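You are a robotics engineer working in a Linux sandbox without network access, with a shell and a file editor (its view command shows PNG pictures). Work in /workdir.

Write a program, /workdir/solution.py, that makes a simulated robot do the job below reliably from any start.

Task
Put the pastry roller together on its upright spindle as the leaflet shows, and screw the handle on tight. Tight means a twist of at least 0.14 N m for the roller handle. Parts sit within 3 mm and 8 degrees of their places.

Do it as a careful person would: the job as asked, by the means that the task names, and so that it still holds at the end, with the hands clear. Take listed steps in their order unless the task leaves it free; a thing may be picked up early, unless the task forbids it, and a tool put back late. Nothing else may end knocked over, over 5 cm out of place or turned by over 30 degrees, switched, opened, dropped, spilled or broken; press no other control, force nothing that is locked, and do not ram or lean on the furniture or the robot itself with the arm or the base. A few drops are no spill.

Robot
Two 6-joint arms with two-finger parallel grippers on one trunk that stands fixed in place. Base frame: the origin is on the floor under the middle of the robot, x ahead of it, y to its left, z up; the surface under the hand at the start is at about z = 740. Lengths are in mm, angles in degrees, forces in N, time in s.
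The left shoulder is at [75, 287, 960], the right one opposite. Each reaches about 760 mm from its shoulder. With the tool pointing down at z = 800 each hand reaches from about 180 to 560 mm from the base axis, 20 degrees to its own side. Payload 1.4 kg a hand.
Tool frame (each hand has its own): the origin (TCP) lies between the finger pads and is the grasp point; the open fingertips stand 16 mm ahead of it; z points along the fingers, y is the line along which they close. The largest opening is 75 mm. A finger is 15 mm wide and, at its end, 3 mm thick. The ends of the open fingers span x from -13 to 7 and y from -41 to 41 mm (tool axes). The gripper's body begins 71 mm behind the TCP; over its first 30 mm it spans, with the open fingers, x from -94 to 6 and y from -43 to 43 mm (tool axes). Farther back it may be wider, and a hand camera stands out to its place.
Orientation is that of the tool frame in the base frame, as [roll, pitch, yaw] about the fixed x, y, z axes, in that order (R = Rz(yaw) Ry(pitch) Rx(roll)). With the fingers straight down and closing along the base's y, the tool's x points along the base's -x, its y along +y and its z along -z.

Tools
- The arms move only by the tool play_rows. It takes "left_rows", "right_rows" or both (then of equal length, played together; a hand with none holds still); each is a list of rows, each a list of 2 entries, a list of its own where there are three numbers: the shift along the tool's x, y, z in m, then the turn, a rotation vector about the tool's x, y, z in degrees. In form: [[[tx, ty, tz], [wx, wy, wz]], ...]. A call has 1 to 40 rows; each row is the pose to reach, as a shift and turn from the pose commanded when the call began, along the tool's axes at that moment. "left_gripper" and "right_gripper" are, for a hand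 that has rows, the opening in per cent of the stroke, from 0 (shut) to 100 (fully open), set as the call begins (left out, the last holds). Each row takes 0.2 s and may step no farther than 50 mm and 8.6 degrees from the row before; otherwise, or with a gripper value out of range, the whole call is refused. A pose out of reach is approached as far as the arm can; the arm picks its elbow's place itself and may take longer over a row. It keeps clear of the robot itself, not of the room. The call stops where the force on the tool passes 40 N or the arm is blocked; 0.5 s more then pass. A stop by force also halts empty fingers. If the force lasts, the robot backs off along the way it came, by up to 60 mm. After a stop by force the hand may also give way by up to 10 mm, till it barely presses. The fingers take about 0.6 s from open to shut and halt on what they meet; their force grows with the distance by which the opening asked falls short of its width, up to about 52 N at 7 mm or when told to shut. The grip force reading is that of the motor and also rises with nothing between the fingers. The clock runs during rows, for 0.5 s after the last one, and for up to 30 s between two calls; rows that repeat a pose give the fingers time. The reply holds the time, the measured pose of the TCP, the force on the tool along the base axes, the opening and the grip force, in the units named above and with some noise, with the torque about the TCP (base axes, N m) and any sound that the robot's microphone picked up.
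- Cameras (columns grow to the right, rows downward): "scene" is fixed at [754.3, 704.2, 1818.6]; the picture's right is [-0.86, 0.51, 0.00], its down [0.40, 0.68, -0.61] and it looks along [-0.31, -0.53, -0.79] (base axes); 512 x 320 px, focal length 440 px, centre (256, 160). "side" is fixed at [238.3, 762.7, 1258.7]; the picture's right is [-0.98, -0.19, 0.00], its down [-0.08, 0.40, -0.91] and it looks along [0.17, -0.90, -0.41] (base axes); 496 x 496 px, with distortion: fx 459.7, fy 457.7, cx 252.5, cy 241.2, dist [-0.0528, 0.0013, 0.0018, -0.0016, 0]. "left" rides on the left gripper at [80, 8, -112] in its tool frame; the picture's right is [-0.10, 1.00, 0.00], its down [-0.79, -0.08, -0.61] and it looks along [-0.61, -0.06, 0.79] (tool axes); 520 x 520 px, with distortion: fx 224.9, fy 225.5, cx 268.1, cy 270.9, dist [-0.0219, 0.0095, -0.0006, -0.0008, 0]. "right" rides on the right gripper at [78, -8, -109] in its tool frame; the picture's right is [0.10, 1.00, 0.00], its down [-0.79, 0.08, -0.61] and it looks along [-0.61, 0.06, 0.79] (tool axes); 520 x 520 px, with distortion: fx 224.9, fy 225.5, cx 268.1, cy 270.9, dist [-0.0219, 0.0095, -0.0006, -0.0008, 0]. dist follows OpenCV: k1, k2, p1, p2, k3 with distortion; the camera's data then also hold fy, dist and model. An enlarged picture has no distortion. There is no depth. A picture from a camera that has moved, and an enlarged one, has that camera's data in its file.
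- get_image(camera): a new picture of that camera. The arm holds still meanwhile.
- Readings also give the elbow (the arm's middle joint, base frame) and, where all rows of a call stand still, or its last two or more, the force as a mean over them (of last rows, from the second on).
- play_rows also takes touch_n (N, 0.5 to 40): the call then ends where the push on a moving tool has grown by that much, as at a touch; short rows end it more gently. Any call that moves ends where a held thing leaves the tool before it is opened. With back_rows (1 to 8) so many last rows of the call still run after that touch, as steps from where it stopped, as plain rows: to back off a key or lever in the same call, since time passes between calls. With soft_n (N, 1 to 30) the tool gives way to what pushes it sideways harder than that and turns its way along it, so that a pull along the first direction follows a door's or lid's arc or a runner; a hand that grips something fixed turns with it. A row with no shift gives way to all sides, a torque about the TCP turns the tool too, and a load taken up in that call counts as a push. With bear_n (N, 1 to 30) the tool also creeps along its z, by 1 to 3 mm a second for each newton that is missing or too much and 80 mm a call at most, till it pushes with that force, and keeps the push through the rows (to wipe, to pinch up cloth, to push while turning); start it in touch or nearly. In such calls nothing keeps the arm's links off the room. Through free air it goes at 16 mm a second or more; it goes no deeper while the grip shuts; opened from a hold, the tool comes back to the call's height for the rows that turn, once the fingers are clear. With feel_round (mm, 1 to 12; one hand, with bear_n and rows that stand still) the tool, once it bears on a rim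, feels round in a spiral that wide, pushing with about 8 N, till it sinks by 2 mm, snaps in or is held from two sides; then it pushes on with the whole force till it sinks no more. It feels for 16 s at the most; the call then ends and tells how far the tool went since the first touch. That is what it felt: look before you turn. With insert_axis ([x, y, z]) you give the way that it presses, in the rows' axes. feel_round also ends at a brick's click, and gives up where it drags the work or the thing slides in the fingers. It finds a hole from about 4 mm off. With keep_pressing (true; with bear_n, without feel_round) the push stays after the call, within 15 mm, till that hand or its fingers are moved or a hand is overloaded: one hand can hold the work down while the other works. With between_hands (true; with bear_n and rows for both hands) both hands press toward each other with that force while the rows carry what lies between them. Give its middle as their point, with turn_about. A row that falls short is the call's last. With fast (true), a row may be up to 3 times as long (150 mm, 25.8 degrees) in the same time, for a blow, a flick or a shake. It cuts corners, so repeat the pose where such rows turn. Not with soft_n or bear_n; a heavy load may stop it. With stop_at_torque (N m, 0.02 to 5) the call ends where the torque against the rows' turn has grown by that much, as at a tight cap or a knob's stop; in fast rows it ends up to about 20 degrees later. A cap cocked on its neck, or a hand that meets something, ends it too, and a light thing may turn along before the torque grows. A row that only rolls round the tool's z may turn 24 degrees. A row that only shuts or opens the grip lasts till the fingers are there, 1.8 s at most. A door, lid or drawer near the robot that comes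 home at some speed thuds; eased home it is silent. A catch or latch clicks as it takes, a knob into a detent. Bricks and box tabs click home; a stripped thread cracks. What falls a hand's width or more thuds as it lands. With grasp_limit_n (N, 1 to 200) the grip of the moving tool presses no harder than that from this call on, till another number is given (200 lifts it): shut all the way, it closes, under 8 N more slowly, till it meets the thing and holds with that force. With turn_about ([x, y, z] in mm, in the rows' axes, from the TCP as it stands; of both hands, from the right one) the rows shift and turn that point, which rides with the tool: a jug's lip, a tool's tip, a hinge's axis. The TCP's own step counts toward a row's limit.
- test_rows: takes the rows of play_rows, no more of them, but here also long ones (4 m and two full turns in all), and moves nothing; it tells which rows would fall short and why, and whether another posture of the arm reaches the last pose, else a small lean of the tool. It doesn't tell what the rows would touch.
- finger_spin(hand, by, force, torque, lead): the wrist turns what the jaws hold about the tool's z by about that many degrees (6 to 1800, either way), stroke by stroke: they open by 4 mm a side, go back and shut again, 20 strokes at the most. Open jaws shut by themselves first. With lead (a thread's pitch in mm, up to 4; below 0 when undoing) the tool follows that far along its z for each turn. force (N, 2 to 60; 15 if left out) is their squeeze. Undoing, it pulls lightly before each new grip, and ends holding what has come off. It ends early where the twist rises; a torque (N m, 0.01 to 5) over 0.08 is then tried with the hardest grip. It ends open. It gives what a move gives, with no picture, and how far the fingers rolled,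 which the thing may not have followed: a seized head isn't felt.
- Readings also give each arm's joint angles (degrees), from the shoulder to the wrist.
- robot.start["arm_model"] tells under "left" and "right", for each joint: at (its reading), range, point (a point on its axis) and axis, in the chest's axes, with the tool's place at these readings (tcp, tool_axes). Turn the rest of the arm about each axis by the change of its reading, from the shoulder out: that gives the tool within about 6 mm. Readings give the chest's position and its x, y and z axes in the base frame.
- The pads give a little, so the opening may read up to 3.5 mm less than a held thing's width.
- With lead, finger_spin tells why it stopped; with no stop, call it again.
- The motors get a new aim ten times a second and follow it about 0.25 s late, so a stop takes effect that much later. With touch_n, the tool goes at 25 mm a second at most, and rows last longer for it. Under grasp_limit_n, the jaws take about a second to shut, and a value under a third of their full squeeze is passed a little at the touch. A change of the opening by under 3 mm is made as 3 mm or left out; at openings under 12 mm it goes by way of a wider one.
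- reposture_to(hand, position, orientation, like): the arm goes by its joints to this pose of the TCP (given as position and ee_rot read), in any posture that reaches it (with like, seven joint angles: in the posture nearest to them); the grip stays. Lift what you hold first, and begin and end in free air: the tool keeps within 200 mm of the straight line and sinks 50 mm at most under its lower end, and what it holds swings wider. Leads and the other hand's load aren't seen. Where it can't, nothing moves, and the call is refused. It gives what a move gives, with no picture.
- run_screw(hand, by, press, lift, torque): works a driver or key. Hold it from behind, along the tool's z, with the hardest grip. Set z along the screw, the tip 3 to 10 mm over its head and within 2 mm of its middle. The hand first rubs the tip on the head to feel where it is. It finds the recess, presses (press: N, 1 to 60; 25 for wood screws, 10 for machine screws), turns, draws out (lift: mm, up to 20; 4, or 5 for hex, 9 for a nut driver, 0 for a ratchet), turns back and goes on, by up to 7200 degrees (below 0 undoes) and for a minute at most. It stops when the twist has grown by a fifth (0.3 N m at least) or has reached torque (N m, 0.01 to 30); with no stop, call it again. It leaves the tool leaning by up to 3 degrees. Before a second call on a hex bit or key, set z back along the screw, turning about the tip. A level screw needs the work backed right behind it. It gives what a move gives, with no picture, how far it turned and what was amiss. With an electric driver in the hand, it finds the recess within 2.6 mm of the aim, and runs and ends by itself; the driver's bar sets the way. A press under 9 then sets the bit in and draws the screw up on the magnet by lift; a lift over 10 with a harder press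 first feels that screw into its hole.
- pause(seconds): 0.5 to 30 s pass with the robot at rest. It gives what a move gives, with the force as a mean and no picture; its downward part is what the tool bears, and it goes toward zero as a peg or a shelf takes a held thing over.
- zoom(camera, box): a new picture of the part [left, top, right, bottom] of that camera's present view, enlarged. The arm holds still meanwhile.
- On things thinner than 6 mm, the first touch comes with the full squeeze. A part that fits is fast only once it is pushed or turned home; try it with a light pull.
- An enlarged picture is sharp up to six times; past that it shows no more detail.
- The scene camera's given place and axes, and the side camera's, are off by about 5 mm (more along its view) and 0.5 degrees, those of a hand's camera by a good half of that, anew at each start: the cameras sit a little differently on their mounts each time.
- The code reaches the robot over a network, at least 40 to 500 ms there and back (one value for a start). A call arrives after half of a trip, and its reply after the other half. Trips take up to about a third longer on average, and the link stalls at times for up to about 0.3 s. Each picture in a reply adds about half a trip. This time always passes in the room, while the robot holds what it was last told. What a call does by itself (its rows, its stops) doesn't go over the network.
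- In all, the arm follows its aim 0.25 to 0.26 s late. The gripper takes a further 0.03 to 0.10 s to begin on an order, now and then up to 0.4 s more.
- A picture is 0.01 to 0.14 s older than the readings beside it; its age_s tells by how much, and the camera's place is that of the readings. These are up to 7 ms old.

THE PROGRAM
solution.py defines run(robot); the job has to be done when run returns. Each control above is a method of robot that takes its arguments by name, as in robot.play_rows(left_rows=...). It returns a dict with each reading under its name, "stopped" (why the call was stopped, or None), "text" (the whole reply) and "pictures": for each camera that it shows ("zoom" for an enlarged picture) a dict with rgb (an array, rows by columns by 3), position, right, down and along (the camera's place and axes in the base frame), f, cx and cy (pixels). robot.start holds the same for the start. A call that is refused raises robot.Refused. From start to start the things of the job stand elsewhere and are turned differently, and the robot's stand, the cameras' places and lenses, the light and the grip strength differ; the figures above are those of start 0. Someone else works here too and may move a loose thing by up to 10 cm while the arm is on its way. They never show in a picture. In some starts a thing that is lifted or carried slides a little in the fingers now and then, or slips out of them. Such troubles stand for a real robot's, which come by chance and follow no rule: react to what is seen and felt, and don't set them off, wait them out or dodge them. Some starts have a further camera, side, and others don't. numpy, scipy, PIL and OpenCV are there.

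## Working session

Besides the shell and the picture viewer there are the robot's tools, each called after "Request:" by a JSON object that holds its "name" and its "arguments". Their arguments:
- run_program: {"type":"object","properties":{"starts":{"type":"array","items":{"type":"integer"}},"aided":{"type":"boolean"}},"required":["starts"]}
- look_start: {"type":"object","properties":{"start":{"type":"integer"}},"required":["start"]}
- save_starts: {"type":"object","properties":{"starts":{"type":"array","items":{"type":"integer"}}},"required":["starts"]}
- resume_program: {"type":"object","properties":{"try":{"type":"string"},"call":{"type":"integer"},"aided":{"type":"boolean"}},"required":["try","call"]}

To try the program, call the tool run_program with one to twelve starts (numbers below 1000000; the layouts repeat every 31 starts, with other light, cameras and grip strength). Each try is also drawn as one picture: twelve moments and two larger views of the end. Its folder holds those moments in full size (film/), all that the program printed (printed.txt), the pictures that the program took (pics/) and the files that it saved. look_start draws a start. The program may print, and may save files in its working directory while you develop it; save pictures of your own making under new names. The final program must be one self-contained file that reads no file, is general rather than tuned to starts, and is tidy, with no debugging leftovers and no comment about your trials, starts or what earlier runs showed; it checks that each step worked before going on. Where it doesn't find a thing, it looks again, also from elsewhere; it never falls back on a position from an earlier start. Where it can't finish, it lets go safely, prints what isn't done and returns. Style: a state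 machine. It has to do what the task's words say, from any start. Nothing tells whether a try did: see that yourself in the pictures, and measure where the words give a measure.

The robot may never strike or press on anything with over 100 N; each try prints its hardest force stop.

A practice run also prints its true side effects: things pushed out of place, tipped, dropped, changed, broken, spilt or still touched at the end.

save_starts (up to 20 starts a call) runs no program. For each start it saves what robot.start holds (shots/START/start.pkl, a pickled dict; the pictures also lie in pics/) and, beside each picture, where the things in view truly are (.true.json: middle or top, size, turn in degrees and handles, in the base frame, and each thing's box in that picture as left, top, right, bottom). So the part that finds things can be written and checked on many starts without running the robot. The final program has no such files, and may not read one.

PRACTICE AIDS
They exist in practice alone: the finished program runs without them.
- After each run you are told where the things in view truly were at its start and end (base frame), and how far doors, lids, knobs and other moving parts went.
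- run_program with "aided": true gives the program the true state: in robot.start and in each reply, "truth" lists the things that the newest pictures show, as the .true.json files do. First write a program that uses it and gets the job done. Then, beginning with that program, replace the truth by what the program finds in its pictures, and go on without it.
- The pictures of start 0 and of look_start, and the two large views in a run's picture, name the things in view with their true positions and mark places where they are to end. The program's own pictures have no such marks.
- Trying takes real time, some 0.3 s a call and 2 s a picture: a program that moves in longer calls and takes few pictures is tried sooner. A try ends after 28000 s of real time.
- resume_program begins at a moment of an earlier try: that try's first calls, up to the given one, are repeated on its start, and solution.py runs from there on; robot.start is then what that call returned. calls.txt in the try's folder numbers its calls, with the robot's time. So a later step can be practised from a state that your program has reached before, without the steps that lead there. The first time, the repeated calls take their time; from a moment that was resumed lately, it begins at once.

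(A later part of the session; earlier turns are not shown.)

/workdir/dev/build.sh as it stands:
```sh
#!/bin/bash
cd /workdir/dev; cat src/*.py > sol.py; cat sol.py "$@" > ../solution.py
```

```bash
cd /workdir/dev && cat src/d_survey.py src/e_room.py src/f_plan.py
```

```text
# ---------------------------------------------------------------------------- the survey


class Sighting:
    """A thing seen in one view, kept as a ray so that it follows the view's corrections."""

    def __init__(self, view, thing):
        self.view, self.kind, self.axis, self.z = view, thing.kind, thing.axis, thing.point[2]
        self.ray = unit((thing.point - view.origin) @ view.axes)

    @property
    def point(self):
        ray = self.view.axes @ self.ray
        return self.view.origin + ray * (self.z - self.view.origin[2]) / min(ray[2], -0.05)

    def miss(self, point):
        """How far from this sighting a point would show, in pixels."""
        return (unit((point - self.view.origin) @ self.view.axes) - self.ray) * self.view.focal[0]


def sightings_in(views):
    return [Sighting(view, thing) for view in views for thing in find_things(view)]


def rough_wrist(arm, sightings):
    """The wrist errors, on a coarse grid, at which most sightings of a kind fall together."""
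    grid = np.array(list(product(np.arange(-6, 6.1, 1.5), repeat=3)))
    seen = [s for s in sightings if s.view.arm in (arm, None)]
    places = np.zeros((len(grid), len(seen), 2), np.float32)
    for k, s in enumerate(seen):
        places[:, k] = s.point[:2]
        if s.view.arm:
            axes = [turn_vector(wrist_error(arm.side, s.view.q, one)) for one in np.eye(3)]
            turns = Rotation.from_rotvec((grid - arm.offsets) @ axes, degrees=True)
            origins = s.view.read[0] + turns.apply(s.view.origin - s.view.read[0])
            rays = turns.apply(s.view.axes @ s.ray)
            places[:, k] = (origins + rays * (s.z - origins[:, 2:]) / np.minimum(rays[:, 2:], -0.05))[:, :2]
    score = -0.01 * (grid ** 2).sum(axis=1)
    for (i, a), (j, b) in combinations(enumerate(seen), 2):
        if a.kind is b.kind and a.view is not b.view:
            score += np.exp(-0.5 * (flat_distance(places[:, i], places[:, j]) / 16) ** 2)
    return grid[np.argmax(score)]


def gather(sightings, within):
    """Groups of sightings of one thing each, the best supported first."""
    points = np.array([s.point for s in sightings]).reshape(-1, 3)
    kinds = np.array([s.kind.name for s in sightings])
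    apart = np.where(kinds[:, None] == kinds, flat_distance(points[:, None], points), np.inf)
    left, groups = np.ones(len(sightings), bool), []
    while left.any():
        seed = np.argmax((np.exp(-2 * (apart / within) ** 2) * left).sum(axis=1) * left)
        members = left & (apart[seed] < within)
        groups.append([s for s, member in zip(sightings, members) if member])
        left &= ~members
    return groups


def place_of(group):
    return np.median([s.point for s in group], axis=0)


def adjust(arms, views, groups):
    """Calibrate the arms and the fixed cameras so that all views agree on where things are."""
    groups = [group for group in groups if len(group) > 1]
    owners = arms + [view for view in views if not view.arm]
    spread = np.concatenate([[4.0] * 3 + [7.0] * 3 if owner in arms else [0.5] * 3 + [6.0] * 3
                             for owner in owners])
    places = np.array([place_of(group) for group in groups]).reshape(-1, 3)

    def misses(x):
        errors = x[:len(spread)].reshape(-1, 2, 3)
        for view in views:
            view.correct(*errors[owners.index(view.arm or view)])
        places[:, :2] = x[len(spread):].reshape(-1, 2)
        seen = [s.miss(place) * (0.4 if s.kind in (PLATE, HANDLE) else 1.0)
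                for place, group in zip(places, groups) for s in group]
        return np.r_[0.7 * x[:len(spread)] / spread, np.ravel(seen)]

    start = np.zeros((len(owners), 2, 3))
    start[:len(arms)] = [(arm.offsets, arm.shift) for arm in arms]
    best = least_squares(misses, np.r_[start.ravel(), places[:, :2].ravel()], loss="soft_l1",
                         x_scale="jac", ftol=1e-3).x
    misses(best)
    for arm, (offsets, shift) in zip(arms, best[:len(spread)].reshape(-1, 2, 3)):
        arm.offsets, arm.shift = offsets, shift


def calibrate(arms, views):
    sightings = sightings_in(views)
    for arm in arms:
        arm.offsets = rough_wrist(arm, sightings)
        for view in views:
            if view.arm is arm:
                view.correct(arm.offsets, arm.shift)
    for within in (35.0, 15.0):
        adjust(arms, views, gather(sightings_in(views), within))


def before_spindle(view, point, spindle):
    """Whether a point shows where the spindle and its stack may stand in a view."""
    shaft = spindle + np.outer(np.linspace(10, TIP - TABLE, 30), UP) - view.origin
    return np.min(np.linalg.norm(np.cross(shaft, unit(point - view.origin)), axis=1)) < 24


def thing_of(group):
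    kind, axes = group[0].kind, np.array([s.axis for s in group])
    if kind is PLATE:
        axes = axes * np.sign(axes @ axes[0])[:, None]
    return Thing(kind, place_of(group), unit(axes.sum(axis=0) + 1e-6 * axes[0]))


def take_stock(views, plate=None):
    """The spindle's plate and all loose things in the views, the best supported first."""
    sightings = sightings_in(views)
    plates = gather([s for s in sightings if s.kind is PLATE], 25.0)
    if plate is None and plates:
        plate = thing_of(plates[0])
    if plate is None:
        return None, []
    loose = [s for s in sightings if s.kind is not PLATE
             and flat_distance(s.point, plate.point) < 480
             and not before_spindle(s.view, s.point, plate.point)]
    things = []
    for thing in map(thing_of, gather(loose, 18.0)):
        if all(room_between(thing, other) > -5 for other in things + [plate]):
            things.append(thing)
    return plate, things


def distance_to(thing, points):
    """The signed distance of points from a thing that lies on the table."""
    away = np.asarray(points, float) - thing.point
    height = abs(away[..., 2]) - (14.0 if thing.kind is HANDLE else thing.kind.height / 2)
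    if thing.kind in (PLATE, HANDLE):
        length, width = (60.0, 40.0) if thing.kind is PLATE else (37.5, 15.0)
        sides = [abs(away @ thing.axis) - length, abs(away @ np.cross(UP, thing.axis)) - width]
    else:
        sides = [np.linalg.norm(away[..., :2], axis=-1) - thing.kind.radius]
    sides = np.array(sides + [height])
    return np.linalg.norm(np.maximum(sides, 0), axis=0) + np.minimum(sides.max(axis=0), 0)


def room_between(a, b):
    """The gap between two things on the table; below zero they would overlap."""
    ends = np.outer([-23, 0, 23], a.axis) if a.kind is HANDLE else np.zeros((1, 3))
    gap = distance_to(b, (a.point + ends) * [1, 1, 0] + b.point[2] * UP)
    return gap.min() - a.kind.radius
# ---------------------------------------------------------------------------- room to move

FINGER = ((16, -5, 3), (8, -12, 4.5), (-2, -22, 6.5), (-12, -30, 9), (-25, -42, 14),
          (-39, -54, 20), (-52, -82, 25))  # sections: z, farthest x, thickness
PLATFORM = np.array([162.0, 848.0])  # x and z of the front top edge of the robot's own platform


@lru_cache(maxsize=None)
def hand_balls(side, gap):
    """Balls (x, y, z, radius) in the tool frame that cover the hand."""
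    balls = [(x, way * (gap / 2 + out), z, 0 if z > -20 else 4)
             for z, far, thickness in FINGER for x in np.linspace(7, far, 3 + (far < -50) * 2)
             for way in (1, -1) for out in (0, thickness)]
    balls += [(x, y, -75, 16) for x in np.linspace(-82, -7, 5) for y in np.linspace(-32, 32, 4)]
    balls += [(-44, 0, z, 34) for z in range(-100, -201, -25)]
    return np.array(balls + [(10, 0, -122, 12), (35, 0, -122, 12), (60, 0, -122, 12),
                             (86, 7 * side, -121, 20)])


def arm_balls(arm, q, gap, load=np.zeros((0, 4))):
    """Balls in the base frame that cover an arm, its hand and the balls of its load."""
    point, axes = arm.pose_at(q)
    balls = np.r_[hand_balls(arm.side, round(gap)), load]
    balls[:, :3] = point + balls[:, :3] @ axes.T
    joints = arm_chain(arm.side, q)[0]
    links = np.r_[np.linspace(joints[0], joints[1], 4), np.linspace(joints[1], joints[2], 8),
                  np.linspace(joints[2], joints[3], 3)]
    return np.r_[balls, np.c_[links, np.full(len(links), 46.0)]]


def off_platform(arm, balls):
    """The least gap from an arm's balls to the robot's platform, which it refuses to come near."""
    beyond = np.maximum((balls[:, :3] - arm.shift - 12 * UP)[:, [0, 2]] - PLATFORM, 0)
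    return (np.linalg.norm(beyond, axis=1) - balls[:, 3]).min()


def signed_distance(mask):
    return ndimage.distance_transform_edt(~mask) - ndimage.distance_transform_edt(mask)


class Bench:
    """What stands on the table, and how much room it leaves."""
    CELL, CORNER, CELLS = 4.0, np.array([100.0, -700.0]), (220, 350)
    CLUTTER_HEIGHT = 45.0

    def __init__(self):
        self.plate, self.things, self.stack = None, [], []
        self.bare = np.zeros(self.CELLS, bool)
        self.clutter = self.backdrop = np.zeros(self.CELLS)
        cells = np.moveaxis(np.indices(self.CELLS), 0, -1) * self.CELL + self.CORNER
        self.grid = np.dstack([cells, np.full(self.CELLS, TABLE)])

    @property
    def top(self):
        """The height of the stack's top on the spindle."""
        return SEAT + sum(kind.height for kind in self.stack)

    def on_spindle(self, z):
        return np.r_[self.plate.point[:2], z]

    def chart(self, views):
        """Chart as clutter all that is neither bare table nor a known thing.

        Clutter well behind the spindle, such as the leaflet, is taken to rise steeply.
        """
        for view in views:
            self.bare |= view.look_up(view.mask("wood"), self.grid)
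        for thing in self.things + [self.plate]:
            self.bare |= distance_to(thing, self.grid) < 22
        clutter = ndimage.binary_opening(~self.bare, np.ones((3, 3)))
        self.clutter = signed_distance(clutter) * self.CELL
        behind = ndimage.binary_opening(clutter & (self.grid[..., 0] > self.plate.point[0] + 130),
                                        np.ones((10, 10)))
        self.backdrop = signed_distance(behind) * self.CELL

    def charted(self, chart, points):
        cells = np.round((points[..., :2] - self.CORNER) / self.CELL)
        cells = np.clip(cells, 0, np.array(self.CELLS) - 1).astype(int)
        return chart[cells[..., 0], cells[..., 1]]

    def room(self, balls, but=None):
        """The least gap from balls to the spindle, the clutter and all things but one."""
        points, height = balls[:, :3], balls[:, 2] - TABLE
        gaps = [np.maximum(self.charted(self.clutter, points), height - self.CLUTTER_HEIGHT),
                0.93 * self.charted(self.backdrop, points) + 0.37 * height]
        gaps += [distance_to(thing, points) for thing in self.things + [self.plate] if thing is not but]
        aside = flat_distance(points, self.plate.point)
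        gaps += [np.hypot(np.maximum(aside - radius, 0), np.maximum(points[:, 2] - z, 0)) - 4
                 for radius, z in ((26.0 if self.stack else 21.0, self.top), (SHAFT_RADIUS, TIP))]
        return (np.min(gaps, axis=0) - balls[:, 3]).min()

    def update(self, view, near):
        """Take over from a close view where the things round a point now lie."""
        seen = [thing for thing in take_stock([view], self.plate)[1]
                if flat_distance(thing.point, near) < 170]
        apart = np.array([[min(flat_distance(a.point, b.point), 130) if a.kind is b.kind else 130
                           for b in self.things] for a in seen]).reshape(len(seen), len(self.things))
        known = {i: self.things[j] for i, j in zip(*linear_sum_assignment(apart)) if apart[i, j] < 130}
        for i, thing in known.items():
            thing.point, thing.axis = seen[i].point, seen[i].axis
        return list(known.values())


def joint_path(stops, step=3.0):
    path = []
    for a, b in zip(stops, stops[1:]):
        count = int(np.ceil(np.max(abs(b - a) * [1, 1, 1, 0.7, 0.6, 0.5]) / step + 1e-6))
        path += [a + (b - a) * (k + 1) / count for k in range(count)]
    return path


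def raised(arm, q, z):
    """The posture with the hand brought up to a height, drawn in as far as that needs."""
    point, axes = arm.pose_at(q)
    inward = -level_direction(arm.bearing(point))
    for drawn in range(0, 240, 30):
        higher = arm.joints_for((point + drawn * inward + max(z - point[2], 0) * UP, axes))
        if higher is not None:
            return higher
    return q


def tucked(q, roll=0.0):
    """The posture with the hand held high and near the shoulder, swung as in q."""
    return np.array([q[0], -22.0, 100.0, 72.0, 90.0, roll * q[5]])


def route(arm, goal, clearance):
    """A joint path to a posture that keeps clear of everything, slower where room is scarce."""
    start = arm.q
    needed = min(22.0, clearance(start) - 3, clearance(goal) - 3)
    ups, downs = ([raised(arm, q, z) for z in (TABLE + 130, TIP + 70)] for q in (start, goal))
    detours = [[], ups[:1], downs[:1], [ups[0], downs[0]], downs[1:], ups[1:], [ups[0], downs[1]],
               [ups[1], downs[0]], [ups[1], downs[1]]]
    detours += [[up, tucked(start, 1), tucked(goal, 1), down] for up in ups for down in downs]
    for detour in detours:
        stops = [start] + detour + [goal]
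        path, gaps = joint_path(stops, 1.5), []
        for q in path:
            gaps.append(clearance(q))
            if gaps[-1] < needed:
                break
        else:
            cost = np.r_[0, np.cumsum(1.5 / np.clip(np.array(gaps) / 16, 0.8, 3.0))]
            rows = np.linspace(0, cost[-1], int(np.ceil(cost[-1])) + 1)[1:]
            return list(np.array([np.interp(rows, cost, joint)
                                  for joint in np.array([start] + path).T]).T)
    raise Setback(f"the {arm.name} arm finds no clear way")


# ---------------------------------------------------------------------------- planning grasps

HOVER = 50.0  # how high the fingertips stand over a thing before they go down to it


@dataclass
class Hold:
    """A thing in the fingers: its middle, its axis and its upward side as it lay, in tool axes."""
    kind: Kind
    point: np.ndarray
    axis: np.ndarray
    lay: np.ndarray

    @classmethod
    def of(cls, thing, pose):
        point, axes = pose
        return cls(thing.kind, (thing.point - point) @ axes, thing.axis @ axes, UP @ axes)

    @property
    def up(self):
        """The side that points up on the spindle; a handle's steel end goes down."""
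        return -self.axis if self.kind is HANDLE else self.axis

    @property
    def balls(self):
        if self.kind is HANDLE:
            return np.c_[self.point + np.outer(np.linspace(-26, 26, 5), self.axis), np.full(5, 16)]
        return np.c_[self.point + self.kind.radius * np.array(
            [np.cross(self.axis, way) for way in np.r_[np.eye(3), -np.eye(3)]]), np.full(6, 5)]

    def thing(self, pose):
        return Thing(self.kind, pose[0] + pose[1] @ self.point, pose[1] @ self.axis)

    def foot(self, pose):
        """The middle of the face that meets the spindle first."""
        return pose[0] + pose[1] @ (self.point - self.up * self.kind.height / 2)

    def pose(self, middle, yaw, up):
        """The pose of a hand heading toward yaw that holds the thing there with a side up."""
        axes = hand_axes(yaw, np.degrees(np.arctan2(-up[0], -up[2])))
        axes = turn_between(axes @ up, UP) @ axes
        return middle - axes @ self.point, axes

    def standing(self, foot, yaw):
        return self.pose(foot + self.kind.height / 2 * UP, yaw, self.up)


@dataclass
class Grasp:
    """A way to take a thing; yaw is the hand's heading at the spindle, if it can go straight there."""
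    arm: Arm
    thing: Thing
    axes: np.ndarray
    gap: float
    yaw: float = None

    def pose(self, above=0.0):
        """The tool's pose with its lowest corner so high above the table."""
        corners = np.array(list(product((7, -5), (-self.gap / 2, self.gap / 2), (16,)))) @ self.axes.T
        z = TABLE + above - corners[:, 2].min()
        if self.thing.kind is HANDLE:
            middle = self.thing.point - 6 * self.thing.axis
            ahead = (z - above - middle[2]) / -self.axes[2, 2]
            return middle - ahead * self.axes[:, 2] + above * UP, self.axes
        lean = np.degrees(np.arctan2(-self.axes[2, 0], -self.axes[2, 2]))
        ahead = unit(np.cross(self.axes[:, 1], UP)) * (5.5 - 0.11 * max(lean, 0))
        return np.r_[(self.thing.point - ahead - self.axes @ FINGERTIP)[:2], z], self.axes


def grasps_of(arm, thing):
    """Ways to set the fingers round a thing, each with what it costs in awkwardness."""
    width = 2 * thing.kind.radius
    bearing = arm.bearing(thing.point)
    for spare in (24, 13):
        gap, cost = min(width + spare, 75.0), (24 - spare) * 0.8
        if thing.kind is HANDLE:
            for end, lean, roll, askew in product((1, -1), range(-25, 56, 5), (0, 15, -15, 28, -28),
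                                                  (0, 20, -20)):
                axes = turn(roll * thing.axis) @ hand_axes(heading(-end * thing.axis) + askew, lean)
                yield (cost + 0.5 * abs(lean + 12) + 2 * abs(roll) + 3 * abs(askew),
                       Grasp(arm, thing, axes, min(gap + abs(askew) / 2, 75.0)))
        else:
            for lean, swing in product(range(-10, 56, 5), (0, 15, -15, 30, -30, 45, -45, 60, -60, 80, -80)):
                yield (cost + 0.5 * abs(lean - 25) + 0.12 * abs(swing),
                       Grasp(arm, thing, hand_axes(bearing + swing, lean), gap))


def room_for(bench, grasp):
    """The least gap to other things on the way down to a grasp; None if it is out of reach."""
    arm, gaps = grasp.arm, []
    for above in (-4.0, 20.0, HOVER):
        q = arm.joints_for(grasp.pose(above), 5.0)
        if q is None:
            return None
        balls = arm_balls(arm, q, grasp.gap)
        outward = (arm.side * balls[:, 1] + balls[:, 3]).max()
        if (off_platform(arm, balls) < 3 or (balls[:, 2] - balls[:, 3] < TABLE + 8)[balls[:, 3] > 5].any()
                or outward > max(375, arm.side * grasp.thing.point[1] + 130)):
            return None
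        gaps.append(bench.room(balls, grasp.thing))
    return min(gaps)


def yaw_at_spindle(bench, arm, hold):
    """A heading with which an arm can put what it holds on the spindle; None if there is none."""
    bearing = arm.bearing(bench.plate.point)
    if hold.kind is HANDLE:
        tries = [(swing, [(swing, TIP + 45), (swing, SHOULDER - 8), (-swing, SHOULDER - 8)])
                 for swing in (65, 60, 55, 50, 45)]
    else:
        tries = [(swing, [(swing, TIP + 45), (swing, TIP - 90)]) for swing in (0, 15, -15)]
    for swing, places in tries:
        if all(arm.joints_for(hold.standing(bench.on_spindle(z), bearing + turned), 6.0) is not None
               for turned, z in places):
            return bearing + swing
    return None


def plan_grasp(bench, arms, things):
    """The best way to take one of some things; one that leads straight to the spindle if possible."""
    options = [(cost + 0.04 * abs(flat_distance(thing.point, arm_root(arm.side)) - 400), grasp)
               for arm in arms for thing in things for cost, grasp in grasps_of(arm, thing)]
    best, least, yaws = None, np.inf, {}
    for cost, grasp in sorted(options, key=lambda option: option[0]):
        if cost >= least:
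            break
        room = room_for(bench, grasp)
        if room is None or room < 1.0:
            continue
        hold = Hold.of(grasp.thing, grasp.pose())
        key = grasp.arm.name, *np.round(hold.up, 2)
        if key not in yaws:
            yaws[key] = yaw_at_spindle(bench, grasp.arm, hold) if abs(hold.up[1]) < 0.1 else None
        grasp.yaw = yaws[key]
        cost += 3 * max(12 - room, 0) + (60 if grasp.yaw is None else 0)
        if cost < least:
            best, least = grasp, cost
    return best


def plan_spot(bench, arm, hold):
    """A pose in which to lay a held thing down where it is easier to take."""
    height = 13.0 if hold.kind is HANDLE else hold.kind.height / 2
    spots = bench.grid[::5, ::5].reshape(-1, 3) + height * UP
    room = np.min([bench.charted(bench.clutter, spots), distance_to(bench.plate, spots) - 25]
                  + [distance_to(thing, spots) for thing in bench.things], axis=0)
    room -= 38 if hold.kind is HANDLE else hold.kind.radius
    costs = (abs(flat_distance(spots, arm_root(arm.side)) - 390) + 2 * np.maximum(330 - spots[:, 0], 0)
             + 3 * np.maximum(45 - room, 0) + np.maximum(arm.side * spots[:, 1] - 230, 0)
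             + 0.15 * flat_distance(spots, arm.pose[0]) + 1000 * (room < 12))
    options = []
    for k, swing in product(np.argsort(costs)[:150], range(-150, 151, 30)):
        bearing = arm.bearing(spots[k])
        pose = hold.pose(spots[k], bearing + swing, hold.lay)
        amiss = wrap(heading(pose[1] @ -hold.axis) - bearing) if hold.kind is HANDLE else swing
        options.append((costs[k] + abs(amiss), pose))
    for cost, pose in sorted(options, key=lambda option: option[0]):
        gap = min(2 * hold.kind.radius + 20, 75.0)
        if cost < 1000 and (room_for(bench, Grasp(arm, hold.thing(pose), pose[1], gap)) or 0) > 8:
            return pose
    raise Setback(f"there is no free spot for the {hold.kind.name}")
```

```bash
cd /workdir/dev && cat src/g_job.py spy.py t14.py kp.py common.py t11.py
```

```text
# ---------------------------------------------------------------------------- the state machine

# Where the left hand looks from (the right one mirrors it): place, heading and lean.
OUTLOOKS = (((300, 160, 1025), -10, 5), ((450, 230, 1025), -45, 16), ((470, 70, 1025), -10, 24),
            ((350, 90, 1025), -85, 18), ((260, 230, 900), -25, 8))
PARKED = np.array([-4.0, -12.0, 100.0, 76.0, 90.0, 0.0])
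SETBACKS_ALLOWED = 14


class Job:
    """Each state is a method that does one step, checks it and returns the next state."""

    def __init__(self, robot):
        self.robot, self.bench = robot, Bench()
        self.arms = [Arm(robot, "left"), Arm(robot, "right")]
        self.arm, self.grasp, self.hold = self.arms[0], None, None
        self.setbacks = 0

    def run(self):
        state = self.calibrate
        while state:
            try:
                state = state()
            except (Setback, self.robot.Refused) as setback:
                print(f"Setback: {setback}")
                self.setbacks += 1
                state = self.recover if self.setbacks <= SETBACKS_ALLOWED else self.give_up

    # ------------------------------------------------------------------------ shared moves

    @property
    def wanted(self):
        return (LEAFLET + (HANDLE,))[len(self.bench.stack)]

    def travel(self, goal):
        """Bring the working arm through free air to a posture or a pose."""
        arm = self.arm
        if isinstance(goal, tuple):
            goal = arm.path([goal])[0]
        idle = self.arms[arm is self.arms[0]]
        other = arm_balls(idle, idle.q, idle.gap)
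        other = other[other[:, 3] > 10]
        load = self.hold.balls if self.hold else np.zeros((0, 4))

        def clearance(q):
            balls = arm_balls(arm, q, arm.gap, load)
            big = balls[balls[:, 3] > 3]
            apart = np.linalg.norm(big[:, None, :3] - other[:, :3], axis=-1) - big[:, 3:] - other[:, 3]
            return min(self.bench.room(balls), (balls[:, 2] - balls[:, 3]).min() - TABLE - 18,
                       off_platform(arm, balls) * 4 + 12, apart.min() - 20)

        if not arm.aim_known and clearance(arm.q) > 15:
            arm.reset_aim(arm.q)
        arm.move(route(arm, goal, clearance))

    def use(self, arm):
        if arm is not self.arm:
            self.travel(PARKED)
            self.arm = arm

    def settle(self, pose, within=1.0):
        """Come down on a pose from above, again and again till the joints stop close to it."""
        arm = self.arm
        for _ in range(5):
            high = pose[0] + 22 * UP, pose[1]
            aside = arm.path([high])[0] + [1.3, 0, 0, 0, 2, -2]
            arm.move(joint_path([arm.q, aside], 2.0) + joint_path([aside, arm.path([high])[0]], 0.5)
                     + arm.line(pose, 4.0, high))
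            if flat_distance(arm.pose[0], pose[0]) < within:
                return

    def check_grip(self):
        kind = self.hold.kind
        if not 2 * kind.radius - 7 < self.arm.gap < 2 * kind.radius + 2:
            self.hold = None
            raise Setback(f"the fingers stand {self.arm.gap} mm apart and hold no {kind.name}")

    # ------------------------------------------------------------------------ looking round

    def calibrate(self):
        """Look at the table from several places, to learn the arms' errors and find the parts."""
        for arm in self.arms:
            arm.reset_aim(PARKED)
            arm.grip(75)
        views = [View(self.robot.get_image(camera="scene")["pictures"]["scene"])]
        for arm in self.arms:
            fits = []
            for point, yaw, lean in OUTLOOKS:
                pose = np.array(point) * [1.0, arm.side, 1.0], hand_axes(yaw * arm.side, lean)
                arm.move(joint_path([arm.q, arm.path([pose])[0]]))
                views.append(arm.look())
                if max(fits, default=(0,))[0] < 0.75:
                    tips = arm.pose[0] + (FINGERTIP + [[0, 38, 0], [0, -38, 0]]) @ arm.pose[1].T
                    shift, strength = fit_fingers(arm.zoom(tips, 16), arm.pose, arm.gap)
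                    fits.append((strength, *(-shift @ arm.pose[1])))
            arm.mount = np.array(max(fits)[1:])
            arm.wood = np.median([view.wood for view in views if view.arm is arm], axis=0)
            arm.move(joint_path([arm.q, PARKED]))
        calibrate(self.arms, views)
        self.bench.plate, self.bench.things = take_stock(views)
        if self.bench.plate is None:
            raise Setback("the spindle's plate was not found")
        self.bench.chart(views)
        return self.choose

    # ------------------------------------------------------------------------ fetching a part

    def choose(self):
        things = [thing for thing in self.bench.things if thing.kind is self.wanted]
        if not things:
            raise Setback(f"no {self.wanted.name} was found")
        self.grasp = plan_grasp(self.bench, self.arms, things)
        if self.grasp is None:
            raise Setback(f"no way was found to take the {self.wanted.name}")
        self.use(self.grasp.arm)
        return self.approach

    def approach(self):
        """Go over the thing and see just where it and its neighbours lie."""
        arm, grasp, thing = self.arm, self.grasp, self.grasp.thing
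        arm.grip(grasp.gap)
        self.travel(grasp.pose(HOVER))
        expected = thing.point
        if thing not in self.bench.update(arm.look(), expected):
            raise Setback(f"the {thing.kind.name} is not where it was seen")
        if flat_distance(thing.point, expected) > 25:
            return self.choose
        if thing.kind is not HANDLE:
            self.measure(thing, 10)
        room = room_for(self.bench, grasp)
        return self.choose if room is None or room < 0 else self.take

    def measure(self, ring, reach):
        """Fit a ring on the table in a close look, which also tells the table's height."""
        view = self.arm.zoom([ring.point], min(ring.kind.radius, 19) + reach + 3)
        point, _, strength = fit_ring(view, ring.kind, ring.point, UP, reach)
        if strength < 0.45:
            raise Setback(f"the {ring.kind.name} does not show in a close look")
        self.arm.shift = self.arm.shift + (ring.point - point) * UP
        ring.point = np.r_[point[:2], ring.point[2]]

    def take(self):
        """Go down round the thing till the fingertips touch the table, shut them and lift it."""
        arm, grasp, thing = self.arm, self.grasp, self.grasp.thing
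        for _ in range(4):
            self.settle(grasp.pose(thing.kind.radius * 0 + 30), 2.0)
            arm.follow(arm.line(grasp.pose(-2.0), 3.0), touch_n=14)
            if thing.kind is not HANDLE:
                self.measure(thing, 6)
            miss = (arm.pose[0] - grasp.pose()[0])
            if abs(miss @ unit(np.cross(grasp.axes[:, 1], UP))) < 2.5 and miss[2] < 4:
                break
        else:
            raise Setback(f"the fingers did not come down round the {thing.kind.name}")
        hold = Hold.of(thing, arm.pose)
        hold.point[1] = 0
        arm.grip(0)
        self.bench.things.remove(thing)
        self.hold = hold
        self.check_grip()
        arm.shift_by(HOVER * UP, 6.0)
        self.check_grip()
        return self.lay_aside if grasp.yaw is None else self.align

    def lay_aside(self):
        """Lay the held thing where it can be taken in a way that suits the spindle."""
        arm, hold = self.arm, self.hold
        point, axes = plan_spot(self.bench, arm, hold)
        self.travel((point + HOVER * UP, axes))
        self.check_grip()
        arm.follow(arm.line((point + 12 * UP, axes), 6.0))
        arm.follow(arm.line((point - 3 * UP, axes), 2.0), touch_n=12)
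        thing, self.hold = hold.thing(arm.pose), None
        self.bench.things.append(Thing(thing.kind, np.r_[thing.point[:2], point[2] + (axes @ hold.point)[2]],
                                       unit(thing.axis * [1, 1, 0]) if thing.kind is HANDLE else UP))
        arm.grip(2 * thing.kind.radius + 20)
        arm.shift_by(HOVER * UP, 6.0)
        return self.choose

    # ------------------------------------------------------------------------ threading a ring

    def sight(self, reach):
        """Fit the held ring and the spindle's tip in one close look."""
        arm, hold = self.arm, self.hold
        ring = hold.thing(arm.pose)
        view = arm.zoom([ring.point + 4 * UP, arm.tip - 28 * UP], 12 + reach)
        point, axis, strength = fit_ring(view, hold.kind, ring.point, ring.axis, 6)
        if strength < 0.45:
            raise Setback(f"the {hold.kind.name} does not show in the fingers")
        tip, _, strength = fit_tip(view, arm.tip, reach)
        if strength < 0.45:
            raise Setback("the spindle's tip does not show")
        seen = Hold.of(Thing(hold.kind, point, axis), arm.pose)
        return seen, tip

    def align(self):
        """Bring the held part right over the spindle's tip."""
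        arm, hold, yaw = self.arm, self.hold, self.grasp.yaw
        reach = 16 if arm.tip is None else 9
        if arm.tip is None:
            arm.tip = self.bench.on_spindle(TIP)
        self.travel(hold.standing(arm.tip + 32 * UP, yaw))
        self.check_grip()
        for k in range(2):
            seen, arm.tip = self.sight(reach)
            hold.point, hold.axis, reach = seen.point, seen.axis, 4
            self.settle(hold.standing(arm.tip + (17, 8)[k] * UP, yaw), (2.5, 1.0)[k])
        return self.thread

    def thread(self):
        """Lower the ring over the tip and down the shaft."""
        arm, hold, yaw = self.arm, self.hold, self.grasp.yaw
        for ahead in (0, 2.5, -2.5, 5, -5):
            aim = arm.tip + ahead * level_direction(yaw)
            if ahead:
                self.settle(hold.standing(aim + 8 * UP, yaw))
            arm.follow(arm.line(hold.standing(aim - 7 * UP, yaw), 1.5), touch_n=18)
            self.check_grip()
            if hold.foot(arm.pose)[2] < arm.tip[2] - 4:
                break
        else:
            raise Setback(f"the {hold.kind.name} did not go over the spindle's tip")
        foot = hold.foot(arm.pose)
        low = arm.tip[2] - min(TIP - self.bench.top - 4, 76)
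        arm.follow(arm.line(hold.standing(np.r_[foot[:2], low], yaw), 3.0), touch_n=20)
        return self.release

    def release(self):
        arm, kind = self.arm, self.hold.kind
        self.hold = None
        arm.grip(2 * kind.radius + 20)
        back = arm.pose[0] - 58 * level_direction(self.grasp.yaw)
        arm.move(arm.line((back + 8 * UP, arm.pose[1]), 8.0))
        return self.inspect

    def inspect(self):
        """See that the ring rests on the stack."""
        arm, kind = self.arm, self.wanted
        seat = arm.tip + (self.bench.top + kind.height / 2 - TIP) * UP
        point, _, strength = fit_ring(arm.zoom([seat], 34), kind, seat, UP, 8)
        if strength < 0.4 or abs(point[2] - seat[2]) > 5:
            raise Setback(f"the {kind.name} does not show on the stack")
        self.bench.stack.append(kind)
        return self.choose if self.wanted is not HANDLE else self.give_up

    def recover(self):
        return self.give_up

    def give_up(self):
        return None


def run(robot):
    Job(robot).run()


# ======== development harness (not part of the solution) ========
import pickle, time, traceback, builtins
np.set_printoptions(precision=1,suppress=True,linewidth=220)
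LOG=open('log.txt','w'); KEEP=[]; JOB=[None]
def log(*a): builtins.print(*a,file=LOG,flush=True)
def print(*a): log('PRINT',*a); builtins.print(*a)
class Spy:
    def __init__(s,r): s.r=r; s.start=r.start; s.truth=[]; s.Refused=r.Refused; s.n=0; s.t=0
    def __getattr__(s,n):
        def f(**k):
            s.n+=1; o=getattr(s.r,n)(**k); s.t=o.get('time_s',s.t)
            if n in('get_image','zoom'): s.truth=o.get('truth',[])
            if o.get('stopped'): log('    STOP',s.n,o['stopped'][:150])
            for l in o.get('text','').split('\n'):
                if ': ' not in l[:45] or any(w in l for w in('sound','heard','reach')):
                    if n=='play_rows' and l and not l.startswith('stopped'): log('    TEXT',s.n,l[:200])
            return o
        return f
def tr(name,near):
    c=[np.array(t['centre'],float) for t in JOB[0].robot.truth if t['name']==name]
    return min(c,key=lambda p:np.linalg.norm(p-near)) if c else np.full(3,np.nan)
STATE=['']
def keep(v,**k):
    a=v.arm; j=JOB[0]
    KEEP.append(dict(tag=STATE[0],call=j.robot.n,jpg=cv2.imencode('.png',v.rgb)[1],focal=v.focal,centre=v.centre,dist=v.dist,given=v.given,origin=v.origin,axes=v.axes,wood=v.wood,name=a and a.name,pose=a and a.pose,read=a and a.read,gap=a and a.gap,truth=j.robot.truth,kind=j.wanted.name,**k))
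_init=View.__init__
def _vinit(s,*a,**k): _init(s,*a,**k); keep(s)
View.__init__=_vinit
def _wrapfit(name):
    f=globals()[name]
    def g(view,*a,**k):
        r=f(view,*a,**k); KEEP[-1].setdefault('fits',[]).append((name,[x.name if isinstance(x,Kind) else x for x in a],r))
        if name!='fit_fingers':
            guess=a[1] if isinstance(a[0],Kind) else a[0]
            F=facing(view,r[0],UP)[1]*[-1,-1,1]; log(f'    {name} #{len(KEEP)-1} moved',(r[0]-guess)@F,'axis',r[1]@F*57.3,'s',round(float(r[2]),2))
        else: log('    fingers',r)
        return r
    globals()[name]=g
for _n in [n for n in('fit_ring','fit_tip','fit_fingers','fit_handle') if n in globals()]: _wrapfit(_n)
def _wrapstate(name):
    f=getattr(Job,name)
    def g(s,*a,**k):
        STATE[0]=name; log(f'{name} call {s.robot.n} t {s.robot.t:.0f}',*((s.wanted.name,) if name=='choose' else ()))
        pickle.dump((s.robot.n,name,{k:v for k,v in snapshot(s).items()}),SNAP); SNAP.flush()
        r=f(s,*a,**k); a_=s.arm
        if name=='calibrate': log('  ',[(x.offsets,x.shift,x.mount) for x in s.arms],s.bench.plate.point,sorted(t.kind.name[:2] for t in s.bench.things)); cv2.imwrite('clutter.png',np.clip(np.minimum(s.bench.clutter*6+60,s.bench.backdrop*6),0,255).astype('u1')[::-1,::-1])
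        if name=='choose' and s.grasp: g_=s.grasp; log('  ',g_.arm.name,g_.thing.point,'yaw',round(heading(np.cross(g_.axes[:,1],UP))),'lean',round(np.degrees(np.arctan2(-g_.axes[2,0],-g_.axes[2,2]))),'roll',round(g_.axes[2,1]*57),'gap',g_.gap,'syaw',g_.yaw and round(g_.yaw))
        if name=='take': log('   hold',s.hold.point,'gap',a_.gap)
        return r
    g.__name__=name; setattr(Job,name,g)
SNAP=open('snap.pkl','wb')
def snapshot(j):
    ids={}
    def pack(o):
        if isinstance(o,Kind): return ('K',o.name)
        if isinstance(o,View): return ('V',{k:pack(v) for k,v in o.__dict__.items() if k not in('rgb','tint')})
        if isinstance(o,(Arm,Thing,Grasp,Hold,Bench)):
            if id(o) in ids: return ('R',ids[id(o)])
            ids[id(o)]=len(ids); return ('O',ids[id(o)],type(o).__name__,{k:pack(v) for k,v in o.__dict__.items() if k not in('robot','reply','grid','bare')})
        if isinstance(o,list): return ('L',[pack(x) for x in o])
        return ('P',o.astype('f2') if isinstance(o,np.ndarray) and o.size>9999 else o)
    return {k:pack(v) for k,v in j.__dict__.items() if k!='robot'}
def restore(j,snap):
    objs={}; kinds={k.name:k for k in(CRIMPER,SPIKED,LONG,SHORT,COLLAR,HANDLE,PLATE)}
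    def un(p):
        if p[0]=='K': return kinds[p[1]]
        if p[0]=='R': return objs[p[1]]
        if p[0]=='L': return [un(x) for x in p[1]]
        if p[0]=='P': return p[1].astype(float) if isinstance(p[1],np.ndarray) and p[1].dtype=='f2' else p[1]
        if p[0]=='V': o=View.__new__(View); o.__dict__.update({k:un(v) for k,v in p[1].items()}); return o
        c=globals()[p[2]]; o=Bench() if c is Bench else Arm(j.robot,'left') if c is Arm and 'left_position' in j.robot.start else c.__new__(c); objs[p[1]]=o
        if c is Arm: o.robot=j.robot
        o.__dict__.update({k:un(v) for k,v in p[3].items()})
        if c is Bench: o.bare=o.clutter>0
        return o
    j.__dict__.update({k:un(v) for k,v in snap.items()})
import inspect as _i
for _n,_f in list(Job.__dict__.items()):
    if _i.isfunction(_f) and _n not in('__init__','run','check_grip') and len(_i.signature(_f).parameters)==1: _wrapstate(_n)
_sight=Job.sight
def _s(s,*a):
    seen,tip=r=_sight(s,*a); c=seen.thing(s.arm.pose).point; F=np.array([level_direction(s.grasp.yaw),level_direction(s.grasp.yaw+90),UP]).T
    e=((c-tip)-(tr(seen.kind.name,c)-tr('roller spindle',tip)-105*UP))@F
    if np.isfinite(e[0]): log('    ERR',seen.kind.name[:6],s.arm.name,e)
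    return r
Job.sight=_s
_settle=Job.settle
def _se(s,pose,*a,**k):
    n=s.robot.n; r=_settle(s,pose,*a,**k); log('    settle',s.robot.n-n,s.arm.pose[0]-pose[0]); return r
Job.settle=_se
RESUME=None
def run(robot):
    t0=time.time()
    try:
        if RESUME:
            j=Job.__new__(Job); j.robot=Spy(robot); JOB[0]=j; f=open(f'/workdir/runs/{RESUME[0]}/snap.pkl','rb')
            while True:
                n,name,snap=pickle.load(f)
                if n==RESUME[1] and name==RESUME[2]: break
            base=Job.__new__(Job)
            if 'left_position' in robot.start: Job.__init__(j,j.robot)
            restore(j,snap); j.robot.n=n
            first=getattr(j,RESUME[3] if len(RESUME)>3 else name); j.calibrate=first
        else: j=Job(Spy(robot)); JOB[0]=j
        j.run()
    except Exception: log(traceback.format_exc()); raise
    finally: log('END',round(time.time()-t0),'s real',len(KEEP),'pics'); pickle.dump(KEEP,open('keep.pkl','wb'))
from common import *
from sol import *
import types,time
np.set_printoptions(precision=0,suppress=True,linewidth=200)
KN={k.name:k for k in (CRIMPER,SPIKED,LONG,SHORT,COLLAR,HANDLE)}
class R:
    Refused=KeyError
for s in range(31):
    T=truth(s); sp=[t for t in T if 'spindle' in t['name']]
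    if not sp: continue
    rob=R(); rob.start=load(s); j=Job(rob); b=j.bench
    b.plate=Thing(PLATE,np.r_[sp[0]['centre'][:2],744.],level_direction(sp[0]['yaw']))
    b.things=[Thing(KN[t['name']],np.array(t['centre'],float),level_direction(t['yaw']+180) if 'handle' in t['name'] else UP) for t in T if t['name'] in KN]
    L=(b.grid-b.plate.point)@turn([0,0,sp[0]['yaw']+90]); b.bare=(L[...,0]>-240)&((L[...,0]<225)|(abs(L[...,1])>260))&(L[...,1]>-520)&~((L[...,1]>325)&(L[...,0]<100)&(L[...,0]>-180))
    b.chart([]); out=[]; t0=time.time(); rows=0
    for a in j.arms:
        a.q=PARKED.copy(); a.aim_known=True
        def mv(path,a=a,**k):
            global rows; rows+=len(path); a.q=path[-1]
        a.move=mv
    try:
      for kind in LEAFLET+(HANDLE,):
        th=[t for t in b.things if t.kind is kind]
        if not th: out.append('?'); b.stack.append(kind); continue
        for k in range(4):
            g=plan_grasp(b,j.arms,th)
            if g is None: out.append('NONE'+str(th[0].point)); break
            j.use(g.arm); a=g.arm; a.gap=g.gap; j.travel(g.pose(HOVER)); room=room_for(b,g); j.hold=h=Hold.of(g.thing,g.pose()); b.things.remove(g.thing); a.gap=2*kind.radius
            out.append(f"{a.name[0]}{np.degrees(np.arctan2(-g.axes[2,0],-g.axes[2,2])):.0f}"+('' if room>8 else f'({room:.0f})')+('*' if g.yaw is None else ''))
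            if g.yaw is not None:
                j.travel(h.standing(b.on_spindle(TIP+32),g.yaw)); j.hold=None; a.gap=g.gap
                p=h.standing(b.on_spindle(max(b.top+4,TIP-76)),g.yaw); a.q=a.joints_for((p[0]-58*level_direction(g.yaw)+8*UP,p[1])); break
            p=plan_spot(b,a,h); j.travel((p[0]+HOVER*UP,p[1])); j.hold=None; th=[h.thing(p)]; b.things+=th
        b.stack.append(kind)
    except Setback as e: out.append(str(e))
    print(s,*out,'rows',rows,f'{time.time()-t0:.0f}s')
from common import *
import sol
from sol import *
np.set_printoptions(precision=1,suppress=True,linewidth=200)
def kept(run):
    K=pickle.load(open(sorted(glob.glob('/workdir/runs/*'+run+'/keep.pkl'))[-1],'rb'))
    for k in K:
        if 'jpg' in k: k['rgb']=cv2.imdecode(k['jpg'],1)
    return K
def view_of(k):
    v=View(dict(rgb=k['rgb'],f=k['focal'][0],fy=k['focal'][1],cx=k['centre'][0],cy=k['centre'][1],dist=k['dist'],position=k['origin'],right=k['axes'][:,0],down=k['axes'][:,1],along=k['axes'][:,2]),None,k['wood'])
    return v
if __name__=='__main__':
    import sys
    K=kept(sys.argv[1]); tags=sys.argv[2].split(','); cols=int(sys.argv[3]); sz=int(sys.argv[4])
    S=[(i,k) for i,k in enumerate(K) if k['tag'] in tags]
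    if len(sys.argv)>5: S=eval('S['+sys.argv[5]+']')
    montage([cv2.resize(k['rgb'],(sz,sz),interpolation=cv2.INTER_AREA) for i,k in S],cols,'m1.png',[f"{i} {k['tag']}" for i,k in S])
import pickle, json, numpy as np, cv2, glob, os
from PIL import Image
def load(s): return pickle.load(open(f'/workdir/shots/{s}/start.pkl','rb'))
def truth(s):
    out={}
    for f in glob.glob(f'/workdir/shots/{s}/pics/*.true.json'):
        for t in json.load(open(f))['things']:
            out[(t['name'],tuple(t.get('centre',t.get('top',[]))))]=t
    return list(out.values())
def montage(ims,cols,name,labels=None):
    h=max(i.shape[0] for i in ims); w=max(i.shape[1] for i in ims)
    rows=(len(ims)+cols-1)//cols
    M=np.zeros((rows*h,cols*w,3),np.uint8)
    for k,i in enumerate(ims):
        if i.ndim==2: i=np.dstack([i]*3)
        i=np.ascontiguousarray(i).copy()
        if labels: cv2.putText(i,str(labels[k]),(4,16),0,0.55,(255,255,0),2)
        M[k//cols*h:k//cols*h+i.shape[0],k%cols*w:k%cols*w+i.shape[1]]=i
    Image.fromarray(M).save(name)
from kp import *
import time,sys
K=kept(sys.argv[1]); KN={k.name:k for k in (CRIMPER,SPIKED,LONG,SHORT,COLLAR)}
def draw(v,shapes,box=None,sz=440):
    im=(255*(v.rgb/255.)**0.6).astype('u1'); P=v.pixels(np.concatenate(shapes)).reshape(-1,2)
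    lo,hi=P.min(0),P.max(0); c=(lo+hi)/2; h=(hi-lo).max()/2+12; s=sz/(2*h)
    M=np.array([[s,0,sz/2-s*c[0]],[0,s,sz/2-s*c[1]]]); im=cv2.warpAffine(im,M,(sz,sz),flags=cv2.INTER_CUBIC)
    for p in P: cv2.circle(im,tuple(np.round((M@[*p,1])*16).astype(int)),12,(0,255,0),-1,cv2.LINE_AA,4)
    return im
if __name__=='__main__':
  ims=[];lab=[];mount={}
  for i,k in enumerate(K):
    if k['tag'] not in('fingers','hoverzoom','touch','above'): continue
    v=view_of(k); t0=time.time(); p,R=k['pose']
    if k['tag']=='fingers':
        R=k['read'][1]; p=k['read'][0]
        d,s=fit_fingers(v,(p,R),75); mount[k['name']]=-d@R; print(i,'mount',-d@R,s); ims.append(draw(v,[finger_shape((p+d,R),75)[:12]])); lab.append(i); continue
    kind=KN[k['kind']]; v.origin=v.origin+R@mount[k['name']]
    if k['tag']=='above':
        if kind is COLLAR: continue
        c,a,s=fit_ring(v,kind,p+R@k['local'],UP,9); tp,ta,ts=fit_tip(v,np.array([433.3,-34,958]),14)
        T=k['truth']; ring=min([np.array(t['centre']) for t in T if t['name']==kind.name],key=lambda x:-x[2]); sp=[np.array(t['centre']) for t in T if 'spindle' in t['name']][0]+[0,0,105]
        f=unit((tp-v.origin)*[1,1,0]); F=np.array([f,np.cross(UP,f),UP])
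        print(i,kind.name,'local',(c-p)@R,'axis',F@a*57,round(s,2),'tip',tp,F@ta*57,round(ts,2),'ERR',F@((c-tp)-(ring-sp)),round(time.time()-t0,2))
        if i%2: ims.append(draw(v,[tip_shape(v,tp,ta)])); lab.append(i)
        continue
    g=v.on_level([[260,260]],TABLE+kind.height/2)[0]
    c,a,s=fit_ring(v,kind,g,UP,12); f=unit((c-v.origin)*[1,1,0]); F=np.array([f,np.cross(UP,f),UP])
    print(i,k['tag'],kind.name,c-kind.height/2*UP,'axis',F@a*57,round(s,2),'to fingertip',F@(c-kind.height/2*UP-p-R@FINGERTIP))
    if k['tag']=='touch': ims.append(draw(v,[ring_shape(v,kind,c,a)])); lab.append(i)
  montage(ims,4,'m1.png',lab)
```

View /workdir/start0/pics/000_scene.png

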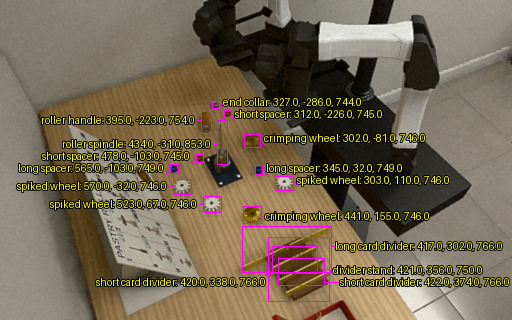

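View /workdir/start0/pics/000_side.png

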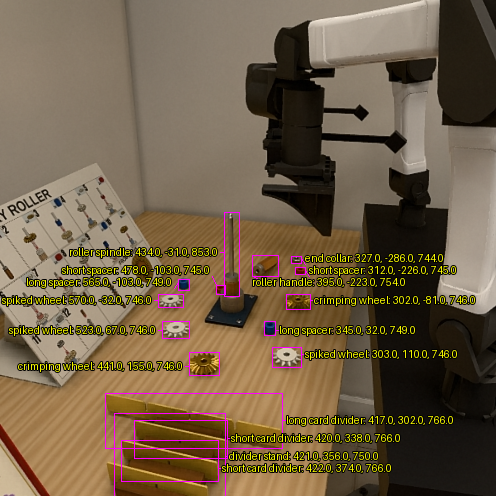

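```bash
cd /workdir/dev && sed -i 's/grasp.pose(thing.kind.radius \* 0 + 30)/grasp.pose(30.0)/' src/g_job.py && ./build.sh spy.py && python -c "import ast;ast.parse(open('../solution.py').read())" && nproc && free -g
```

```text
2
               total        used        free      shared  buff/cache   available
Mem:               3           0           3           0           0           3
Swap:              0           0           0
```

Request:
{"name": "run_program", "arguments": {"starts": [0], "aided": true}}

```text
start 0: the program ran to its end; ended at 90 s after 44 calls; force stops 0; side effects: none; picture: runs/017_start0/film.png
truly, at the start (base frame, mm): crimping wheel middle [302.0, -81.0, 746.0], turned -143.0 degrees; long spacer middle [345.0, 32.0, 749.0], turned 100.0 degrees; spiked wheel middle [570.0, -32.0, 746.0], turned -45.0 degrees; short spacer middle [312.0, -226.0, 745.0], turned -35.0 degrees; spiked wheel middle [523.0, 67.0, 746.0], turned -76.0 degrees; short spacer middle [478.0, -103.0, 745.0], turned -49.0 degrees; spiked wheel middle [303.0, 110.0, 746.0], turned -160.0 degrees; long spacer middle [565.0, -103.0, 749.0], turned 113.0 degrees; crimping wheel middle [441.0, 155.0, 746.0], turned -119.0 degrees; end collar middle [327.0, -286.0, 744.0], turned 49.0 degrees; roller handle middle [395.0, -223.0, 754.0], turned -113.0 degrees; roller spindle middle [434.0, -31.0, 853.0], turned -94.0 degrees; long card divider middle [417.0, 302.0, 766.0], turned -4.0 degrees; short card divider middle [420.0, 338.0, 766.0], turned -4.0 degrees; divider stand middle [421.0, 356.0, 750.0], turned -94.0 degrees; short card divider middle [422.0, 374.0, 766.0], turned -4.0 degrees
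truly, at the end (base frame, mm): crimping wheel middle [302.0, -81.0, 746.0], turned -143.0 degrees; long spacer middle [345.0, 32.0, 749.0], turned 100.0 degrees; spiked wheel middle [570.0, -32.0, 746.0], turned -45.0 degrees; short spacer middle [312.0, -226.0, 745.0], turned -35.0 degrees; spiked wheel middle [523.0, 67.0, 746.0], turned -76.0 degrees; short spacer middle [478.0, -103.0, 745.0], turned -49.0 degrees; spiked wheel middle [303.0, 110.0, 746.0], turned -160.0 degrees; long spacer middle [565.0, -103.0, 749.0], turned 113.0 degrees; crimping wheel middle [440.0, 158.0, 746.0], turned -120.0 degrees; end collar middle [327.0, -286.0, 744.0], turned 49.0 degrees; roller handle middle [395.0, -223.0, 754.0], turned -113.0 degrees; long card divider middle [417.0, 302.0, 766.0], turned -4.0 degrees; short card divider middle [420.0, 338.0, 766.0], turned -4.0 degrees; roller spindle middle [434.0, -31.0, 853.0], turned -94.0 degrees; divider stand middle [421.0, 356.0, 750.0], turned -94.0 degrees; short card divider middle [422.0, 374.0, 766.0], turned -4.0 degrees
Setback: the fingers stand 0.0 mm apart and hold no crimping wheel
```

```bash
cd /workdir/dev && cat ../runs/017_start0/log.txt; python kp.py 017_start0 approach,take 3 400
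```

```text
calibrate call 0 t 0
    TEXT 3 left joints allow a turn about the tool's z of: [130.0, -130.0]
    TEXT 6 right joints allow a turn about the tool's z of: [130.0, -130.0]
    TEXT 8 left joints allow a turn about the tool's z of: [140.0, -100.0]
    fingers (array([ 2.5, -3.7, -0.8]), np.float64(0.8103014986525023))
    TEXT 11 left joints allow a turn about the tool's z of: [80.0, -160.0]
    TEXT 13 left joints allow a turn about the tool's z of: [140.0, -100.0]
    TEXT 15 left joints allow a turn about the tool's z of: [70.0, -180.0]
    TEXT 17 left joints allow a turn about the tool's z of: [120.0, -130.0]
    TEXT 19 left joints allow a turn about the tool's z of: [130.0, -120.0]
    TEXT 20 right joints allow a turn about the tool's z of: [100.0, -140.0]
    fingers (array([ 7.4, -2.7, -8. ]), np.float64(0.8184334600708252))
    TEXT 23 right joints allow a turn about the tool's z of: [160.0, -80.0]
    TEXT 25 right joints allow a turn about the tool's z of: [100.0, -140.0]
    TEXT 27 right joints allow a turn about the tool's z of: [180.0, -60.0]
    TEXT 29 right joints allow a turn about the tool's z of: [130.0, -120.0]
    TEXT 31 right joints allow a turn about the tool's z of: [120.0, -130.0]
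   [(array([-1. , -1.5,  1.9]), array([ 0.7, -2.4,  3.7]), array([ 3.1,  3.3, -1. ])), (array([ 0.3, -0.8,  2.2]), array([-2.1, -5.2,  5.4]), array([ 6.2,  3.9, -8.5]))] [431.8 -33.6 744. ] ['cr', 'cr', 'en', 'lo', 'lo', 'ro', 'sh', 'sh', 'sp', 'sp', 'sp']
choose call 31 t 57 crimping wheel
   left [439.6 152.8 746. ] yaw -21 lean 25 roll 0 gap 75.0 syaw -42
approach call 31 t 57
    TEXT 32 left joints allow a turn about the tool's z of: [130.0, -120.0]
    TEXT 33 left joints allow a turn about the tool's z of: [120.0, -120.0]
    fit_ring #14 moved [-2.3  1.5  3.6] axis [ 1.5 -0.1 57.3] s 0.63
take call 35 t 65
    TEXT 36 left joints allow a turn about the tool's z of: [120.0, -120.0]
    TEXT 37 left joints allow a turn about the tool's z of: [120.0, -120.0]
    settle 2 [-0.6 -0.1 -0.5]
    TEXT 38 left joints allow a turn about the tool's z of: [120.0, -120.0]
    fit_ring #15 moved [ 3.8  1.8 -3.5] axis [ 0.   0.8 57.3] s 0.65
    TEXT 40 left joints allow a turn about the tool's z of: [120.0, -120.0]
    settle 1 [-1.  -0.5  1.9]
    TEXT 41 left joints allow a turn about the tool's z of: [120.0, -120.0]
    fit_ring #16 moved [-0.6 -0.8  0.3] axis [ 0.2  0.9 57.3] s 0.65
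    TEXT 43 left joints allow a turn about the tool's z of: [120.0, -120.0]
    STOP 44 stopped in row 8 (left hand): the held thing left the tool; the commanded pose is now the measured one
    TEXT 44 left joints allow a turn about the tool's z of: [120.0, -120.0]
PRINT Setback: the fingers stand 0.0 mm apart and hold no crimping wheel
recover call 44 t 90
give_up call 44 t 90
END 95 s real 17 pics
```

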